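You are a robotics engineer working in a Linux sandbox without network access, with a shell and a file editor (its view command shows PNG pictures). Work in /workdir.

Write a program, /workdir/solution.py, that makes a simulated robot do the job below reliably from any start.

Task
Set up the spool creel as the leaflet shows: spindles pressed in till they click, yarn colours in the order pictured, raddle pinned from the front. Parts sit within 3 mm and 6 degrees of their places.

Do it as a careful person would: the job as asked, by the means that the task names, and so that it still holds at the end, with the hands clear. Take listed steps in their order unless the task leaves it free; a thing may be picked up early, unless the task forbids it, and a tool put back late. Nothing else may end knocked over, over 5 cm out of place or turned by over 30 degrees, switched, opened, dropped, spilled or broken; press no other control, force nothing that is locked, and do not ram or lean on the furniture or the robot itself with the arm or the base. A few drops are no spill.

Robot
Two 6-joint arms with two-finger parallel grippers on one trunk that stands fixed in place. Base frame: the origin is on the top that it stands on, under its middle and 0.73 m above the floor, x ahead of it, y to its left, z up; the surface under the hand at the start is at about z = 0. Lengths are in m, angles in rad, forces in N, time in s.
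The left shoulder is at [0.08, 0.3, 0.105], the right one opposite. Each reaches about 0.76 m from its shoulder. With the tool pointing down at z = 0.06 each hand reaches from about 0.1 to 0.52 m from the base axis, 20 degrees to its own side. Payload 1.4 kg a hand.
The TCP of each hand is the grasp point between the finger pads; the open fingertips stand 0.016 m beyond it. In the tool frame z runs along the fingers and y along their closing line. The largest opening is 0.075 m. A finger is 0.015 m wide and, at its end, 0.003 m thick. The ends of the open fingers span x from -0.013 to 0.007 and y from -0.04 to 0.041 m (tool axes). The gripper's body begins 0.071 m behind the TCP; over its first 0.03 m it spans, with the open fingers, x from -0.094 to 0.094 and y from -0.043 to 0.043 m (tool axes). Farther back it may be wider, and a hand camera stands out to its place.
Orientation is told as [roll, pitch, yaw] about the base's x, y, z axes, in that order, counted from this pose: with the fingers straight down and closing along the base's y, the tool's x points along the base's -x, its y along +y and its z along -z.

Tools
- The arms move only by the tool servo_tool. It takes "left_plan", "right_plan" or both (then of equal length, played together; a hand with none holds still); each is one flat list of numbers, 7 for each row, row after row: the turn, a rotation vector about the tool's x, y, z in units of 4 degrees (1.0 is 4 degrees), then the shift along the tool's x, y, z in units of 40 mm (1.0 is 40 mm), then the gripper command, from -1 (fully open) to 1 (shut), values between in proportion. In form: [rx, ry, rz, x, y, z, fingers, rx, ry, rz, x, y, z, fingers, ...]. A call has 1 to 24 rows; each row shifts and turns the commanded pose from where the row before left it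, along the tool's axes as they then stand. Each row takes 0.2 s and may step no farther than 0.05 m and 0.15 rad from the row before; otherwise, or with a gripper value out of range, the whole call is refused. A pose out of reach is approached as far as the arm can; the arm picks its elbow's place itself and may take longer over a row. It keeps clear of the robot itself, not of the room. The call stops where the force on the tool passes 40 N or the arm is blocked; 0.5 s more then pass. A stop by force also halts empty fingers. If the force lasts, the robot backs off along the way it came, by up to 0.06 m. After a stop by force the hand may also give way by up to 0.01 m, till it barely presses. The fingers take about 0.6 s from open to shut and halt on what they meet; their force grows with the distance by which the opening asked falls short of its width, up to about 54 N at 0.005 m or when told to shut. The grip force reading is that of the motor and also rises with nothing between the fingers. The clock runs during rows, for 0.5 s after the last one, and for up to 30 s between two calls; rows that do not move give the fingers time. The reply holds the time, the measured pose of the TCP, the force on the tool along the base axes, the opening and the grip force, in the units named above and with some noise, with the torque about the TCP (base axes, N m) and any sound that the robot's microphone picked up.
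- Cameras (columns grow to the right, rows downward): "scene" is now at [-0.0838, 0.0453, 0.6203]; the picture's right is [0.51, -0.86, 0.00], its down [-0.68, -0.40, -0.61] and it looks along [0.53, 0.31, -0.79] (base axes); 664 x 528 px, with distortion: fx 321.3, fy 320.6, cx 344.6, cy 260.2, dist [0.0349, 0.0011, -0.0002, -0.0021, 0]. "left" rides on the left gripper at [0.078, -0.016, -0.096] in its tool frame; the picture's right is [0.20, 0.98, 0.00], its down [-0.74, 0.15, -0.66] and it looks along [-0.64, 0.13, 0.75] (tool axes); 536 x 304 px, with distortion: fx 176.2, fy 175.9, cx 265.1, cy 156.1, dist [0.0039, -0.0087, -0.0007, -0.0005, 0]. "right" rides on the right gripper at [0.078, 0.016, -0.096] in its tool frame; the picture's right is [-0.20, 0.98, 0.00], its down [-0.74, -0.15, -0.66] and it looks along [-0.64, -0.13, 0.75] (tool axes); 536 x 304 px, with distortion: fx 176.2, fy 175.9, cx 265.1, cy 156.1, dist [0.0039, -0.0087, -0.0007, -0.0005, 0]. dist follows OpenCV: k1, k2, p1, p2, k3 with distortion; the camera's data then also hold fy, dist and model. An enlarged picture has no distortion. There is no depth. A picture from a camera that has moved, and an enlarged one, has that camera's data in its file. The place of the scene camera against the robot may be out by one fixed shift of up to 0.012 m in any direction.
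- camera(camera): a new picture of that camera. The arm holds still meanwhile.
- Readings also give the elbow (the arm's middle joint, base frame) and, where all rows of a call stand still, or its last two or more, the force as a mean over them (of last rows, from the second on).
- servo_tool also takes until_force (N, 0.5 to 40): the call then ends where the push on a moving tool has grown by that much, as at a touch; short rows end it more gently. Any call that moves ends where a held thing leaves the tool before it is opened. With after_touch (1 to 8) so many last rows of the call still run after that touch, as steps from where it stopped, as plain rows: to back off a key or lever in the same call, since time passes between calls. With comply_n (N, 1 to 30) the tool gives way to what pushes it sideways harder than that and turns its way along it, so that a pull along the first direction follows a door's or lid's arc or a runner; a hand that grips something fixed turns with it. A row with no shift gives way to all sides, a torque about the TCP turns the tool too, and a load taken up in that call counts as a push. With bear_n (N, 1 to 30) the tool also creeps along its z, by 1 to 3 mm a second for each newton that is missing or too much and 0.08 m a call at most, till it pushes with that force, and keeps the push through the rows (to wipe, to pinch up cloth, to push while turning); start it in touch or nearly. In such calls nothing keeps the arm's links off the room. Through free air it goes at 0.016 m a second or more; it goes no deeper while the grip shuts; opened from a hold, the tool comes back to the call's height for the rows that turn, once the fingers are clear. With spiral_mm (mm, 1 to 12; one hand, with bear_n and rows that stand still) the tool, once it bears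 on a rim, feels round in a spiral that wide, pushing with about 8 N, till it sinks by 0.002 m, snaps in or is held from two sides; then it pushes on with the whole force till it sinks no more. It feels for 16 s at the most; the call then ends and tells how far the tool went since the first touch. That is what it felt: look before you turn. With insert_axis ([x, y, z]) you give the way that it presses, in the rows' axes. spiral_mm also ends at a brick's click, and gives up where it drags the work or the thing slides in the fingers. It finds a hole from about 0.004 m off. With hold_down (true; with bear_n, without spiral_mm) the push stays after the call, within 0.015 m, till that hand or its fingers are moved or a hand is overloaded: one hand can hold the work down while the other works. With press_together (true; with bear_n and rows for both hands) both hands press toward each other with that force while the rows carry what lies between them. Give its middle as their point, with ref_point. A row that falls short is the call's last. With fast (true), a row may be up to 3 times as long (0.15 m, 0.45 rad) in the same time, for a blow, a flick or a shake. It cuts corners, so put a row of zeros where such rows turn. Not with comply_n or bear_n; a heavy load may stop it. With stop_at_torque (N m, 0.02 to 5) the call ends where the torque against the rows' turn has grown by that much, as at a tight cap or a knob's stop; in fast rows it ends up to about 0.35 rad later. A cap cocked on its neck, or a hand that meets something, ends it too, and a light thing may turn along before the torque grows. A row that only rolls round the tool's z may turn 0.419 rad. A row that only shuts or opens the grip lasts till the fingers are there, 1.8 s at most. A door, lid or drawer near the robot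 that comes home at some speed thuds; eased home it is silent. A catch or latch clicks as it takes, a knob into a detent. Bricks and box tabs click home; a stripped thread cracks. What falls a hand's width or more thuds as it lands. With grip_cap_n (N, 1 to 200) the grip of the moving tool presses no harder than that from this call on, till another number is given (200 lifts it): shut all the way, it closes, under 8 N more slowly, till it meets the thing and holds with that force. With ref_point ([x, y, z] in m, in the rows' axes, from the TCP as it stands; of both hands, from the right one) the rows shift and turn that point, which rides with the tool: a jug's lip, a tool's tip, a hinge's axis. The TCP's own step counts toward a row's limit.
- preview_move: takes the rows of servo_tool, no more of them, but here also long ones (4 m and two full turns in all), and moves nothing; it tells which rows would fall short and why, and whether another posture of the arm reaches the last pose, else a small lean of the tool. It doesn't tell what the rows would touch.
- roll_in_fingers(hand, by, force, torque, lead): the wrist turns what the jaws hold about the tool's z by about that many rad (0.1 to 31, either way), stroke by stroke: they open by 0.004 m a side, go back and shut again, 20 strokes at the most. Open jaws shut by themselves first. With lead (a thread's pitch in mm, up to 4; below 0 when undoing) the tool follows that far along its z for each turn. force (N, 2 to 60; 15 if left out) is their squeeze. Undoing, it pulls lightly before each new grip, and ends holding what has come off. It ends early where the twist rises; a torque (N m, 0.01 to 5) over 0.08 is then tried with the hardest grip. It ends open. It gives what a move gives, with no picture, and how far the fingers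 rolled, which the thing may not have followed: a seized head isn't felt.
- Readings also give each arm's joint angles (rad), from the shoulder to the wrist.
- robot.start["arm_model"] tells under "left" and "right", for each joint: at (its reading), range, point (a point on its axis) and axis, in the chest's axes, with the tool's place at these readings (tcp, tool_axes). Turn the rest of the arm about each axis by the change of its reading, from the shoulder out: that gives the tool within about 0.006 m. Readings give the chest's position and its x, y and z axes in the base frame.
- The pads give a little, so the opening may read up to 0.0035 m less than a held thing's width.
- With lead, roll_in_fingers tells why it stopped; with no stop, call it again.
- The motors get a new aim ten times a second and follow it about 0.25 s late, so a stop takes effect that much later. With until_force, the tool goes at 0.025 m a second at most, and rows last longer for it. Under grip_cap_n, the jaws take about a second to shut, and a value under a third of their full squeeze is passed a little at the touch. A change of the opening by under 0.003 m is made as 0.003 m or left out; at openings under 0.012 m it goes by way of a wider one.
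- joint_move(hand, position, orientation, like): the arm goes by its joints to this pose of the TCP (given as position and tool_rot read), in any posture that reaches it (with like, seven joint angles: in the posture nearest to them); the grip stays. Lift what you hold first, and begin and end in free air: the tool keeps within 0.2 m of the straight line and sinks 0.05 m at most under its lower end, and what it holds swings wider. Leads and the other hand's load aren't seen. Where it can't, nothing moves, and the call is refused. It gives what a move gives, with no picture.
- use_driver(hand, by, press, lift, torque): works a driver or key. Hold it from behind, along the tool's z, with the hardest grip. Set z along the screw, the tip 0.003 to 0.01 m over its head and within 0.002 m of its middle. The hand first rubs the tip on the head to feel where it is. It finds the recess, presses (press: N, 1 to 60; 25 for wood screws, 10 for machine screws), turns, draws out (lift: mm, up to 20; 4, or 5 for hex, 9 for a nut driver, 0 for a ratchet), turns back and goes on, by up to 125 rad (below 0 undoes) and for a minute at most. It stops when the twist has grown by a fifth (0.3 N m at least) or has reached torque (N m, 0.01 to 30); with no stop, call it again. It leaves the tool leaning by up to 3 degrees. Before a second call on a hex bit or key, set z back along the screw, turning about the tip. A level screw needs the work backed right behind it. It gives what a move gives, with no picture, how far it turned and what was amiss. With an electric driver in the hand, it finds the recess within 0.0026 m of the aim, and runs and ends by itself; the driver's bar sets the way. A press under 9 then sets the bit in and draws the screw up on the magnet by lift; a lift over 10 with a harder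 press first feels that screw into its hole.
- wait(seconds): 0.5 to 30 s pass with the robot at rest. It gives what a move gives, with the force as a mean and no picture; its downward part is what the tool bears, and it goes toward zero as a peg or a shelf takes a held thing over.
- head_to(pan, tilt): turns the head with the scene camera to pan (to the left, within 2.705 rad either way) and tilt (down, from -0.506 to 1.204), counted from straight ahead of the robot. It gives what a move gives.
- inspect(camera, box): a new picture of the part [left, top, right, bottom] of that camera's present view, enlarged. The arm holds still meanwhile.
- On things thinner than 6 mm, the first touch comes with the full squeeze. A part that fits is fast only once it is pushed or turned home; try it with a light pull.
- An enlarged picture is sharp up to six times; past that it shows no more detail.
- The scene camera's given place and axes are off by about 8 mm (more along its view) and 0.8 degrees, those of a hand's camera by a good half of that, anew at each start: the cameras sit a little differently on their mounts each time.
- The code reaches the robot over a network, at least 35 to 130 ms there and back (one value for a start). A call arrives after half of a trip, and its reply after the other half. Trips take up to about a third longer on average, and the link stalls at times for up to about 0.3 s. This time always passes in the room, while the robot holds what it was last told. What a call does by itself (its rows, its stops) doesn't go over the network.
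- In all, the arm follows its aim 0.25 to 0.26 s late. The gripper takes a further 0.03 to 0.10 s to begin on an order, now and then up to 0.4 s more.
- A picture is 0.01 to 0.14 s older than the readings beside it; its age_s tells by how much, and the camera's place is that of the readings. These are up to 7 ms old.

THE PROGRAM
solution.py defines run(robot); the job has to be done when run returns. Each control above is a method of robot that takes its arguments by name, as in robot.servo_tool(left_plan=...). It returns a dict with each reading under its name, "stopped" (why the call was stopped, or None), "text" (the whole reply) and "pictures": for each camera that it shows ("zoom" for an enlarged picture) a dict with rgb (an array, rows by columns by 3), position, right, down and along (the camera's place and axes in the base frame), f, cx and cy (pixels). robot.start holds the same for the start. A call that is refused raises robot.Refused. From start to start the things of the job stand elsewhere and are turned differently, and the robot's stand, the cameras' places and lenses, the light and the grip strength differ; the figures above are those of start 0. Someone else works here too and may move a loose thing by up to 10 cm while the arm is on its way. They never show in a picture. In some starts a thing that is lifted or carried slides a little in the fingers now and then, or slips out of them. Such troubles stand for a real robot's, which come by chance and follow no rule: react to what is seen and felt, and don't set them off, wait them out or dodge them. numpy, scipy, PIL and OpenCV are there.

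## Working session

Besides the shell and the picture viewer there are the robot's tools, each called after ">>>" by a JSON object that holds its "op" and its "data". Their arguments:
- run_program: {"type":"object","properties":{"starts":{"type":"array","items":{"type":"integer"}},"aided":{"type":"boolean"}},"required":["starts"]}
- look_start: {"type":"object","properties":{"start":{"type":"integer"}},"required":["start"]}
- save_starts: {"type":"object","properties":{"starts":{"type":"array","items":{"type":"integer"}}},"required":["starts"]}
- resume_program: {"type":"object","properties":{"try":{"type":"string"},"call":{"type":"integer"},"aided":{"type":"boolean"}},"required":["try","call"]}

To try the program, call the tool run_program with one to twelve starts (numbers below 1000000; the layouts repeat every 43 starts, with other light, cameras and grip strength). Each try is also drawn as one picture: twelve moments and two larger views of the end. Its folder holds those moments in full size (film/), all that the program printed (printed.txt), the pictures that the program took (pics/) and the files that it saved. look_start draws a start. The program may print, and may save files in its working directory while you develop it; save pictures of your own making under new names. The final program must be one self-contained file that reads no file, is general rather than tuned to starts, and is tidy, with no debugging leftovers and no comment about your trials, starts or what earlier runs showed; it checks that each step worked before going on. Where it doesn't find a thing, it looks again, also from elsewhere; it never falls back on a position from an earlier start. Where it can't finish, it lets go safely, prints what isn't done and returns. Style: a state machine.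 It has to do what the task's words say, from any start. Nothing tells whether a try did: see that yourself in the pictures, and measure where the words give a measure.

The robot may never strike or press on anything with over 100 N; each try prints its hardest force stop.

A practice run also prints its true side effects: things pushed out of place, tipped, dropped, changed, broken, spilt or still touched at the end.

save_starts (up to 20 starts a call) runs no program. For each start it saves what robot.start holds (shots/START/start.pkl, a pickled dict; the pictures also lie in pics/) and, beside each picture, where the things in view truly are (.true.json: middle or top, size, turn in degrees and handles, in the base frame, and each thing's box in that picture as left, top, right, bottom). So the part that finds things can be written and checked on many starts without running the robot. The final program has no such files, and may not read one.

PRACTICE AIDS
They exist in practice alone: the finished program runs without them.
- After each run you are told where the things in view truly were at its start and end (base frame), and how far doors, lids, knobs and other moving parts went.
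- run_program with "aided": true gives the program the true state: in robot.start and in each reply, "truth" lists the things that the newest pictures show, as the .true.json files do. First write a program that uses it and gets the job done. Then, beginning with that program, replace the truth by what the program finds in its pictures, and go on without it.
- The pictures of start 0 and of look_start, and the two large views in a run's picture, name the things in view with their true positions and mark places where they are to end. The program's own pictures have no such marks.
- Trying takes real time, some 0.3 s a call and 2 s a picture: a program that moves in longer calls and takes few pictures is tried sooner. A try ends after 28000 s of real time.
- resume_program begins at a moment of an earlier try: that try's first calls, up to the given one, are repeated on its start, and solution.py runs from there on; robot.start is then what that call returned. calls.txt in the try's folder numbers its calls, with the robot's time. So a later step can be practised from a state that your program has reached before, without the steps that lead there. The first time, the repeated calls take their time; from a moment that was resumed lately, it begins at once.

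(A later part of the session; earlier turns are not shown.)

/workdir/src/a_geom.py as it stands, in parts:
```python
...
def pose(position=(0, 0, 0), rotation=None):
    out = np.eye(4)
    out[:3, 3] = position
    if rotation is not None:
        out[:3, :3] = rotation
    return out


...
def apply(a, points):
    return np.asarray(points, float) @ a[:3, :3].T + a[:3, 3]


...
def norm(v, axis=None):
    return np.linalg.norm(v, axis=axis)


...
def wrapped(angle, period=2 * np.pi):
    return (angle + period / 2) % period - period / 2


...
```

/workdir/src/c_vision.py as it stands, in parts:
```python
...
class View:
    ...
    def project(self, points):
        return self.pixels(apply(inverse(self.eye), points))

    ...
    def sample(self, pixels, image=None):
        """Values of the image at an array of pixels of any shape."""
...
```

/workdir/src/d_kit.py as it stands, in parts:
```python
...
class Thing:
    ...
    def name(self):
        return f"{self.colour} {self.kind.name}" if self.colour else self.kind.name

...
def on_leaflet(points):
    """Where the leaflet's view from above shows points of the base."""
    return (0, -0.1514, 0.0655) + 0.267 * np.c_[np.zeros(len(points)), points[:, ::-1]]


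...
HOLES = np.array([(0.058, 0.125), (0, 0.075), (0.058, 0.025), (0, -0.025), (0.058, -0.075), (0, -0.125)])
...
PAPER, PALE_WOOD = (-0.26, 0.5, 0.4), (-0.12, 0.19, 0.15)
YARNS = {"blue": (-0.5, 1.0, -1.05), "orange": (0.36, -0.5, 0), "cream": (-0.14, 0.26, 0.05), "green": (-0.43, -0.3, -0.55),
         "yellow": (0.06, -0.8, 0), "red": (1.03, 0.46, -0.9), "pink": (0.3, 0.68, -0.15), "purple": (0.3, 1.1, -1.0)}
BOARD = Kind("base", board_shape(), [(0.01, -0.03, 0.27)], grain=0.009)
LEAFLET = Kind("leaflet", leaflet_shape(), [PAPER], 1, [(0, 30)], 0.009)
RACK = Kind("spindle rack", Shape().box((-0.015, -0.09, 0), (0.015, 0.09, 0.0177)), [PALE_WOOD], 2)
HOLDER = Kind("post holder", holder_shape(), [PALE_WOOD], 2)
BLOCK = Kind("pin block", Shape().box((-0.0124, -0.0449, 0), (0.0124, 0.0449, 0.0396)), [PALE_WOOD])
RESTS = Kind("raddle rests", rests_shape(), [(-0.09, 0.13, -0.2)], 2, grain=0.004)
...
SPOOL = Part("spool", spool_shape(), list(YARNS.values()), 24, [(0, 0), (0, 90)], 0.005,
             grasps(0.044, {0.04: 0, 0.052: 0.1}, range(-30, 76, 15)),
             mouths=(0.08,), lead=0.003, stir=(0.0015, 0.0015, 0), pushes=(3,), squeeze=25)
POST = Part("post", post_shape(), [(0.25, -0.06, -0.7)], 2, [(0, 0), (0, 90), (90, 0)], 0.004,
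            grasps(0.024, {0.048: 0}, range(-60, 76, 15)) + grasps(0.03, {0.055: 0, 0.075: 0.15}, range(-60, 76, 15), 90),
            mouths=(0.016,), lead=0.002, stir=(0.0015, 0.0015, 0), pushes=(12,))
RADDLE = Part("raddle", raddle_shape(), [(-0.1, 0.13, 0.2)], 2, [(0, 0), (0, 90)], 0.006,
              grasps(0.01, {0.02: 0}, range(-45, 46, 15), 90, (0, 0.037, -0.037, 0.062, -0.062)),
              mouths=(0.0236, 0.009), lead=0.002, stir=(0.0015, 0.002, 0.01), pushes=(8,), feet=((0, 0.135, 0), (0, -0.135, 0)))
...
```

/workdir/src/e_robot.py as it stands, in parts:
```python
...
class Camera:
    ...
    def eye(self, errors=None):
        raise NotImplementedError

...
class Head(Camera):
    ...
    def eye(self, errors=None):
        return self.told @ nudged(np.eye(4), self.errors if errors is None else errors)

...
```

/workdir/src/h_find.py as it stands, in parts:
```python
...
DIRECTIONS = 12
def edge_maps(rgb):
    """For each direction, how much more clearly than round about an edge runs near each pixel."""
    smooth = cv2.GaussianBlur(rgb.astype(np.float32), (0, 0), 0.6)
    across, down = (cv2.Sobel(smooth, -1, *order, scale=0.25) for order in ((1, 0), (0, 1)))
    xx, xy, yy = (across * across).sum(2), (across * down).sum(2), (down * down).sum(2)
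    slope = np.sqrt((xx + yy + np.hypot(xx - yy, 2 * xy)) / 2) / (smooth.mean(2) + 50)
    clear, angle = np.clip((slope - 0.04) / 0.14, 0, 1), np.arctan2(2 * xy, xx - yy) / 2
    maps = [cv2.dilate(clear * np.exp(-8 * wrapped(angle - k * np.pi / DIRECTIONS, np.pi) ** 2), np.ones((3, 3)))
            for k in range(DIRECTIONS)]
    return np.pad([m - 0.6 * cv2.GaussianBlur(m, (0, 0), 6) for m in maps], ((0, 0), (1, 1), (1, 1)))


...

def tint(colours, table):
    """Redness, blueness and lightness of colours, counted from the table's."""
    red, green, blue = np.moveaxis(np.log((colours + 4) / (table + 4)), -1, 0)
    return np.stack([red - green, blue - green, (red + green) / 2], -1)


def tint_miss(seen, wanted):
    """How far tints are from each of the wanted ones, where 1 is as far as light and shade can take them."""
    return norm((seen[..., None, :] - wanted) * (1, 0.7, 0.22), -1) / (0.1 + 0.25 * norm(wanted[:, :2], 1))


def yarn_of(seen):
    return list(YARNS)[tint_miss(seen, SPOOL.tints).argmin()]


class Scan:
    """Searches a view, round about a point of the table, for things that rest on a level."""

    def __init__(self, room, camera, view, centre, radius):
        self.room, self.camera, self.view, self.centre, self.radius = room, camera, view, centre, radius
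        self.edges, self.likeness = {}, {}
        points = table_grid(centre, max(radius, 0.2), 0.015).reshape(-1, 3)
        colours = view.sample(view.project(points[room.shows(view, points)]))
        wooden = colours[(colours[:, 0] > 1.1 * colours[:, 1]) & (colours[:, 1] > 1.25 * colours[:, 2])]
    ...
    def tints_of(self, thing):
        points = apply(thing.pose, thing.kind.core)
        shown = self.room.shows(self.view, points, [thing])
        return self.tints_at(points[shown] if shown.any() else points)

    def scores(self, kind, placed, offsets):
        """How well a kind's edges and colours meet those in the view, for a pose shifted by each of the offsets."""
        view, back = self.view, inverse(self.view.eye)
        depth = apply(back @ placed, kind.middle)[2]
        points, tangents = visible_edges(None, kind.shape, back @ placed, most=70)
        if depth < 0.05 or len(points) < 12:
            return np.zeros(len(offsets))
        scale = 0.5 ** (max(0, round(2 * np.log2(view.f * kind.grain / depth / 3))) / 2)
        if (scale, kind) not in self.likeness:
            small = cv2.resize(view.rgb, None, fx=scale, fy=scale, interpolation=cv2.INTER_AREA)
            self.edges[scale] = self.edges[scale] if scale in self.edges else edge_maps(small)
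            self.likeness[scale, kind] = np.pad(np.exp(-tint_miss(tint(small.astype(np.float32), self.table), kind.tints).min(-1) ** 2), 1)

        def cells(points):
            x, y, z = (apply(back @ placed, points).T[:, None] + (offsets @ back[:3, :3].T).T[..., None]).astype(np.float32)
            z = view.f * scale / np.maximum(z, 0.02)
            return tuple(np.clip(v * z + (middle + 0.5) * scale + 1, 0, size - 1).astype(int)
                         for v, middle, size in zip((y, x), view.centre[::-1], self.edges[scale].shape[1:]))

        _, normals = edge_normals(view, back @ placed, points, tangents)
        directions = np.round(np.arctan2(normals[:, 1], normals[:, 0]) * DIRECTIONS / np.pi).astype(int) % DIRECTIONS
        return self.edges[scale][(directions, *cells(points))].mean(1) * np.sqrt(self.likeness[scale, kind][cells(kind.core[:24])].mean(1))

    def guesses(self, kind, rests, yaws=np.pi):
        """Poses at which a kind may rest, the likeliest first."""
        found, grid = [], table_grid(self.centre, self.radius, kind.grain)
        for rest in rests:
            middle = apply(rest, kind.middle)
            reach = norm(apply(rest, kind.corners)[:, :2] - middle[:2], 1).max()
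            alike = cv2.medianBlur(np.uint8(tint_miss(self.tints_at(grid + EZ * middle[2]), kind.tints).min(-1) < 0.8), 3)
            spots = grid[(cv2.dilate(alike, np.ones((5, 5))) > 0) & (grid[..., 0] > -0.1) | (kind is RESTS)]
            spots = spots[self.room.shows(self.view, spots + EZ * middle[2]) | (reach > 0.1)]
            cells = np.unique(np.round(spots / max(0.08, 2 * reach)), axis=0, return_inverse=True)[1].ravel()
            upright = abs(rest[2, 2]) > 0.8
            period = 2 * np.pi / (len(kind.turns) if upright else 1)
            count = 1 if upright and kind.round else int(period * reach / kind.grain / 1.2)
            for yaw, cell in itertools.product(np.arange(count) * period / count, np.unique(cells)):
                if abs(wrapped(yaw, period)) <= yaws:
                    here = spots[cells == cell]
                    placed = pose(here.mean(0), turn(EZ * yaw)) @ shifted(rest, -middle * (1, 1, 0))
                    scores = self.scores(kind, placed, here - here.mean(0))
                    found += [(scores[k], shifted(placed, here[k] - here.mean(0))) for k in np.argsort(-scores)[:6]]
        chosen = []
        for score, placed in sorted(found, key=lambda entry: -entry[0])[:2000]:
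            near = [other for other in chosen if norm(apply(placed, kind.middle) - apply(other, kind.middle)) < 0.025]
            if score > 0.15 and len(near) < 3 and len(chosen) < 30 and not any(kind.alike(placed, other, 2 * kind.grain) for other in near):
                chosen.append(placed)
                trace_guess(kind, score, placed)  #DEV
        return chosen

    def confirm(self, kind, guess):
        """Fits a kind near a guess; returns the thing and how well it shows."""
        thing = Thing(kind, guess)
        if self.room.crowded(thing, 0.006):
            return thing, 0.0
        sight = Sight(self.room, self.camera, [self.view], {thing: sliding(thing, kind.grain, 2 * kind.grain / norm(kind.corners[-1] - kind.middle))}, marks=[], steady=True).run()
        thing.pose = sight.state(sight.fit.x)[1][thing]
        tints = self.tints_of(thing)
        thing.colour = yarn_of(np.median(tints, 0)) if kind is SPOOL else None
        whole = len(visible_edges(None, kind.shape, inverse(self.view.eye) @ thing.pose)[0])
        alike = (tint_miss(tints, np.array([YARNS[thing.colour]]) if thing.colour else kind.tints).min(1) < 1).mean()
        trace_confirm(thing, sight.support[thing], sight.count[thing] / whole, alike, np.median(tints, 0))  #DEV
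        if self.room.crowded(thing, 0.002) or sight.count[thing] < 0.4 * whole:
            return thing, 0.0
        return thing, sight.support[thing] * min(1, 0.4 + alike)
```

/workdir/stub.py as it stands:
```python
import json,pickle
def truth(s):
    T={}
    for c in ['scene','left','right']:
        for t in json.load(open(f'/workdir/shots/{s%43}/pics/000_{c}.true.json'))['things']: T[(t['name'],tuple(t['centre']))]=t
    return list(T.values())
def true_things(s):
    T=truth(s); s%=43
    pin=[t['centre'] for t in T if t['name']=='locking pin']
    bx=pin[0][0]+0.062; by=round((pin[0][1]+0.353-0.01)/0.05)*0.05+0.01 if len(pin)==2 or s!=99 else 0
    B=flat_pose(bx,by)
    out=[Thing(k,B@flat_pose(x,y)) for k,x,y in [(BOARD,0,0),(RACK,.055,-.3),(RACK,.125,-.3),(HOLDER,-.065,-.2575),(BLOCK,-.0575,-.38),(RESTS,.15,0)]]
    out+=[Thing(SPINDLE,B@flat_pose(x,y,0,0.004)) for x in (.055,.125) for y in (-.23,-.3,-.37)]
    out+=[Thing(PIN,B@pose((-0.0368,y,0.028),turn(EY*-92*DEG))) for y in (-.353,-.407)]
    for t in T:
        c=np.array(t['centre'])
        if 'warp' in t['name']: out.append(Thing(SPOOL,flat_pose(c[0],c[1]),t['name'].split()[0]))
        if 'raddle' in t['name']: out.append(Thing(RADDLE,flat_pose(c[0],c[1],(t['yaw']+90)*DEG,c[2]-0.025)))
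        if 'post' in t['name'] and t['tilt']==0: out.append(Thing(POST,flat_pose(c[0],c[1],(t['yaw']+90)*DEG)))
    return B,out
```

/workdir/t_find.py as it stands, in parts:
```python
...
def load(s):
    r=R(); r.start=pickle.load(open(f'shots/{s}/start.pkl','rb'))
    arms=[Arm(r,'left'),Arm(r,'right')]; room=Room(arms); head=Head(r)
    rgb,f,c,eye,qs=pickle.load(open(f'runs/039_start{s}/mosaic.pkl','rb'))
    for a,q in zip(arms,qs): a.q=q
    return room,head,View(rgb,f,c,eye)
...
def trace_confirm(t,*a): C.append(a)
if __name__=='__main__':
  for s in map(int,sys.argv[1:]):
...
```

```bash
cd /workdir; python3 - <<'E'
p='src/h_find.py'; s=open(p).read()
a=s.index('def tint('); b=s.index('class Scan')
s=s[:a]+'''def tint(colours, table):
    """Redness, blueness and lightness of colours, counted from the table's."""
    red, green, blue = np.moveaxis(np.log((colours + np.float32(4)) / np.float32(table + 4)), -1, 0)
    return np.stack([red - green, blue - green, (red + green) / 2], -1)


def tint_miss(seen, wanted):
    """How far tints are from the nearest wanted one, where 1 is as far as light and shade can take them."""
    least = np.float32(np.inf)
    for one in np.float32(wanted):
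        weights = np.float32([1, 0.7, 0.22]) / (0.1 + 0.25 * norm(one[:2]))
        least = np.minimum(least, np.square(seen - one) @ np.square(weights))
    return np.sqrt(least)


def yarn_of(seen):
    return min(YARNS, key=lambda name: tint_miss(seen, [YARNS[name]]))


'''+s[b:]
s=s.replace("tint(small.astype(np.float32), self.table), kind.tints).min(-1) ** 2)","tint(small, self.table), kind.tints) ** 2)")
s=s.replace("kind.tints).min(-1) < 0.8)","kind.tints) < 0.8)")
s=s.replace("alike = (tint_miss(tints, np.array([YARNS[thing.colour]]) if thing.colour else kind.tints).min(1) < 1).mean()","alike = (tint_miss(tints, [YARNS[thing.colour]] if thing.colour else kind.tints) < 1).mean()")
s=s.replace(" & (grid[..., 0] > -0.1) | (kind is RESTS)]"," & (grid[..., 0] > -0.1)]")
s=s.replace('''            self.likeness[scale, kind] = np.pad''','''            self.likeness = {key: image for key, image in self.likeness.items() if key[1] is kind}
            self.likeness[scale, kind] = np.pad''')
s=s.replace("    return np.pad([m - 0.6 * cv2.GaussianBlur(m, (0, 0), 6) for m in maps], ((0, 0), (1, 1), (1, 1)))",
"    return np.array([np.pad(np.int8(100 * (m - 0.6 * cv2.GaussianBlur(m, (0, 0), 6))), 1) for m in maps])")
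s=s.replace("""    maps = [cv2.dilate(clear * np.exp(-8 * wrapped(angle - k * np.pi / DIRECTIONS, np.pi) ** 2), np.ones((3, 3)))
            for k in range(DIRECTIONS)]""","""    maps = (cv2.dilate(clear * np.exp(-8 * np.sin(angle - k * np.pi / DIRECTIONS) ** 2), np.ones((3, 3))) for k in range(DIRECTIONS))""")
s=s.replace("return self.edges[scale][(directions, *cells(points))].mean(1) * np.sqrt(","return self.edges[scale][(directions, *cells(points))].mean(1) / 100 * np.sqrt(")
s=s.replace("len(near) < 3 and len(chosen) < 30","len(near) < 2 and len(chosen) < 40")
s=s.replace("sorted(found, key=lambda entry: -entry[0])[:2000]","sorted(found, key=lambda entry: -entry[0])[:1000]")
s+='''
    def find(self, kind, most, guesses=None, least=0.68):
        """Adds up to so many things of a kind to the room, those that show best first, and returns them."""
        guesses, found = self.guesses(kind, kind.rests) if guesses is None else guesses, []
        while len(found) < most:
            rated = sorted((self.confirm(kind, guess) for guess in guesses), key=lambda entry: -entry[1])
            if not rated or rated[0][1] < least:
                break
            trace_found(*rated[0], rated[1][1] if len(rated) > 1 else 0)  #DEV
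            found.append(rated[0][0])
            self.room.things.append(rated[0][0])
            guesses = [thing.pose for thing, rating in rated[1:] if rating > 0.4]
        return found
'''
open(p,'w').write(s)
p='t_find.py'; s=open(p).read()
s=s[:s.index("if __name__")]+'''F=[]
def trace_found(t,q,n): F.append((t,q))
if __name__=='__main__':
  for s in map(int,sys.argv[1:]):
    room,head,v=load(s); B,T=true_things(s); head.errors,head.covariance=pickle.load(open(f'runs/039_start{s}/head.pkl','rb')); v.eye=head.eye()
    sc=Scan(room,head,v,B[:3,3],0.62); out=[]; t0=time.time()
    for kind,most,yaws in [(BOARD,1,0.5),(LEAFLET,1,0.5),(POST,3,4),(HOLDER,2,4),(BLOCK,2,1.5),(RACK,3,4),(RADDLE,2,4),(RESTS,2,0.5),(SPOOL,10,4)]:
        F.clear(); t1=time.time(); sc.find(kind,most,sc.guesses(kind,kind.rests,yaws),0.55)
        out.append(kind.name.split()[-1]+' %.0fs '%(time.time()-t1)+' '.join('%.2f%s'%(q,(t.colour or '')[:3]+'L'*bool(abs(t.pose[2,2])<.5)) for t,q in F))
        for t,q in F:
            if q<0.68: room.things.remove(t)
        for f in [t for t in room.things if t.kind is kind]:
            for k,sl in kind.slots:
                F.clear(); sc.find(k,1,[f.pose@sl],0.3); out.append('(%s)'%' '.join('%.2f'%q for t,q in F))
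    print(s,'%.0fs'%(time.time()-t0),'; '.join(out))
    lf=[t for t in room.things if t.kind is LEAFLET][0]
    ring=np.array([(np.cos(a),np.sin(a)) for a in np.arange(8)*np.pi/4])*0.015
    paper=np.median(v.sample(v.project(apply(lf.pose,on_leaflet(np.c_[np.full(9,0.13),np.linspace(-.15,.15,9)])))),0)
    print('  paper',tint(paper,sc.table),[np.median(tint(v.sample(v.project(apply(lf.pose,on_leaflet(h+ring)))),paper),0)+PAPER for h in HOLES])
    print('  ',[(t.colour,np.median(sc.tints_of(t),0)) for t in room.things if t.colour in('pink','purple') or t.kind is POST])
'''
open(p,'w').write(s)
E
python3 t_find.py 15 2 5 7  > /tmp/a.txt 2>&1 & python3 t_find.py 9 32 36  > /tmp/b.txt 2>&1; wait; cat /tmp/a.txt /tmp/b.txt | sed -E 's/array|, dtype=float32//g; s/ +/ /g'
```

```text
15 48s base 3s 0.93; leaflet 2s 0.81; post 2s 0.91 0.69L; holder 5s 0.89; (); (); block 4s 0.80 0.62; (); (); rack 5s 0.79 0.74 0.64; (0.88); (0.75); (0.77); (0.94); (0.88); (0.84); raddle 12s 0.87; rests 3s 0.83; (); spool 11s 0.88pur 0.88blu 0.87red 0.86gre 0.86pin 0.85ora 0.81yel 0.74cre
 paper [-0.23 0.38 0.41] [([-0.25, 0.93, -0.86]), ([ 0.29, -0.06, -0.18]), ([-0.17, 0.35, 0.16]), ([-0.32, 0.01, -0.43]), ([ 0.01, -0.23, 0.09]), ([ 0.53, 0.4 , -0.5 ])]
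 [(None, ([ 0.21, -0.11, -0.8 ])), (None, ([ 0.18, 0.04, -0.44])), ('purple', ([ 0.33, 0.86, -1.25])), ('pink', ([ 0.44, 0.54, -0.63]))]
2 46s base 3s 0.92; leaflet 2s 0.80; post 2s 0.83 0.75L; holder 4s 0.92; (); (); block 4s 0.75; (); (); rack 5s 0.81 0.70 0.57; (0.79); (0.77); (0.75); (0.80); (0.89); (0.92); raddle 14s 0.79; rests 2s 0.72; (); spool 10s 0.84ora 0.84blu 0.83pin 0.82pur 0.82red 0.79gre 0.71yel 0.69cre
 paper [-0.22 0.42 0.42] [([-0.34, 0.94, -0.71]), ([ 0.27, -0.18, -0.02]), ([-0.21, 0.32, 0.32]), ([-0.4 , -0.07, -0.39]), ([ 0. , -0.39, 0.14]), ([ 0.62, 0.42, -0.54])]
 [(None, ([ 0.24, -0.16, -0.53])), (None, ([ 0.14, 0.08, -0.44])), ('pink', ([ 0.38, 0.53, -0.13])), ('purple', ([ 0.32, 0.88, -0.76]))]
5 41s base 3s 0.95; leaflet 3s 0.82; post 2s 0.82 0.73; holder 4s 0.95 0.61; (); (); block 3s 0.84 0.55; (); (); rack 4s 0.80 0.76 0.71; (0.77); (0.73); (0.75); (0.88); (0.91); (0.91); (); (); (); raddle 11s 0.85; rests 3s ; spool 7s 0.87red 0.83cre 0.82blu 0.86pin 0.77yel
 paper [-0.2 0.36 0.29] [([-0.36, 1.02, -0.92]), ([ 0.28, -0.09, -0.18]), ([-0.21, 0.38, 0.16]), ([-0.41, 0. , -0.56]), ([-0. , -0.29, -0. ]), ([ 0.56, 0.46, -0.44])]
 [(None, ([ 0.22, -0.16, -0.7 ])), (None, ([ 0.08, 0.05, -0.34])), ('pink', ([ 0.34, 0.56, -0.04]))]
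7 43s base 2s 0.87; leaflet 3s 0.81; post 2s 0.87 0.82; holder 4s 0.89; (); (); block 3s 0.81 0.65; (); (); rack 4s 0.78 0.68 0.57; (0.75); (0.75); (0.81); (0.82); (0.90); (0.91); raddle 12s 0.84; rests 2s ; spool 10s 0.89gre 0.87blu 0.84ora 0.88pur 0.84pin 0.82yel 0.89red 0.76cre 0.65creL
 paper [-0.25 0.43 0.47] [([-0.31, 0.93, -0.72]), ([ 0.27, -0.1 , -0.02]), ([-0.21, 0.35, 0.29]), ([-0.36, -0.02, -0.37]), ([ 0.01, -0.3 , 0.12]), ([ 0.56, 0.41, -0.51])]
 [(None, ([ 0.24, -0.15, -0.79])), (None, ([ 0.21, -0.09, -0.48])), ('purple', ([ 0.33, 0.95, -0.77])), ('pink', ([ 0.39, 0.58, -0.28]))]
9 41s base 3s 0.92; leaflet 2s 0.86; post 2s 0.86 0.86; holder 3s 0.96; (); (); block 3s 0.81 0.63; (); (); rack 4s 0.80 0.78 0.64; (0.79); (0.84); (0.84); (0.87); (0.88); (0.89); raddle 10s 0.87; rests 3s 0.77; (); spool 10s 0.85blu 0.83gre 0.82pur 0.82red 0.81pin 0.80ora 0.72yel 0.71cre
 paper [-0.2 0.38 0.32] [([-0.32, 0.93, -0.83]), ([ 0.24, -0.03, -0.17]), ([-0.19, 0.37, 0.16]), ([-0.36, 0.04, -0.54]), ([-0.01, -0.2 , -0.11]), ([ 0.48, 0.44, -0.64])]
 [(None, ([ 0.18, -0.08, -0.64])), (None, ([ 0.23, -0.12, -0.7 ])), ('purple', ([ 0.3 , 0.88, -0.89])), ('pink', ([ 0.36, 0.57, -0.19]))]
32 40s base 2s 0.90; leaflet 2s 0.83; post 2s 0.92 0.77; holder 4s 0.94; (); (); block 3s 0.81 0.57; (); (); rack 4s 0.83 0.81; (0.81); (0.85); (0.79); (0.90); (0.95); (0.94); raddle 11s 0.85; rests 2s 0.75; (); spool 9s 0.90blu 0.88red 0.85pin 0.83cre 0.81yel 0.86pur
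 paper [-0.22 0.42 0.41] [([-0.36, 0.94, -0.78]), ([ 0.24, -0.07, -0.05]), ([-0.23, 0.36, 0.26]), ([-0.42, -0.01, -0.43]), ([-0.03, -0.23, 0.12]), ([ 0.55, 0.46, -0.54])]
 [(None, ([ 0.21, -0.2 , -1. ])), (None, ([ 0.19, -0.05, -0.63])), ('pink', ([ 0.38, 0.58, -0.27])), ('purple', ([ 0.32, 0.94, -0.93]))]
36 40s base 2s 0.90; leaflet 3s 0.81; post 1s 0.89; holder 3s 0.94; (); (); block 4s 0.84 0.62; (); (); rack 4s 0.80 0.70 0.56; (0.78); (0.87); (0.84); (0.83); (0.91); (0.92); raddle 11s 0.78; rests 3s 0.71; (); spool 8s 0.84red 0.86cre 0.82pur 0.82blu 0.88pin 0.81ora 0.75yel
 paper [-0.21 0.39 0.33] [([-0.43, 1.03, -0.86]), ([ 0.27, -0.07, -0.12]), ([-0.22, 0.38, 0.23]), ([-0.43, 0.02, -0.52]), ([-0.01, -0.26, 0.02]), ([ 0.6 , 0.52, -0.65])]
 [(None, ([ 0.22, -0.1 , -0.57])), ('purple', ([ 0.36, 0.97, -1.11])), ('pink', ([ 0.34, 0.6 , -0.1 ]))]
```

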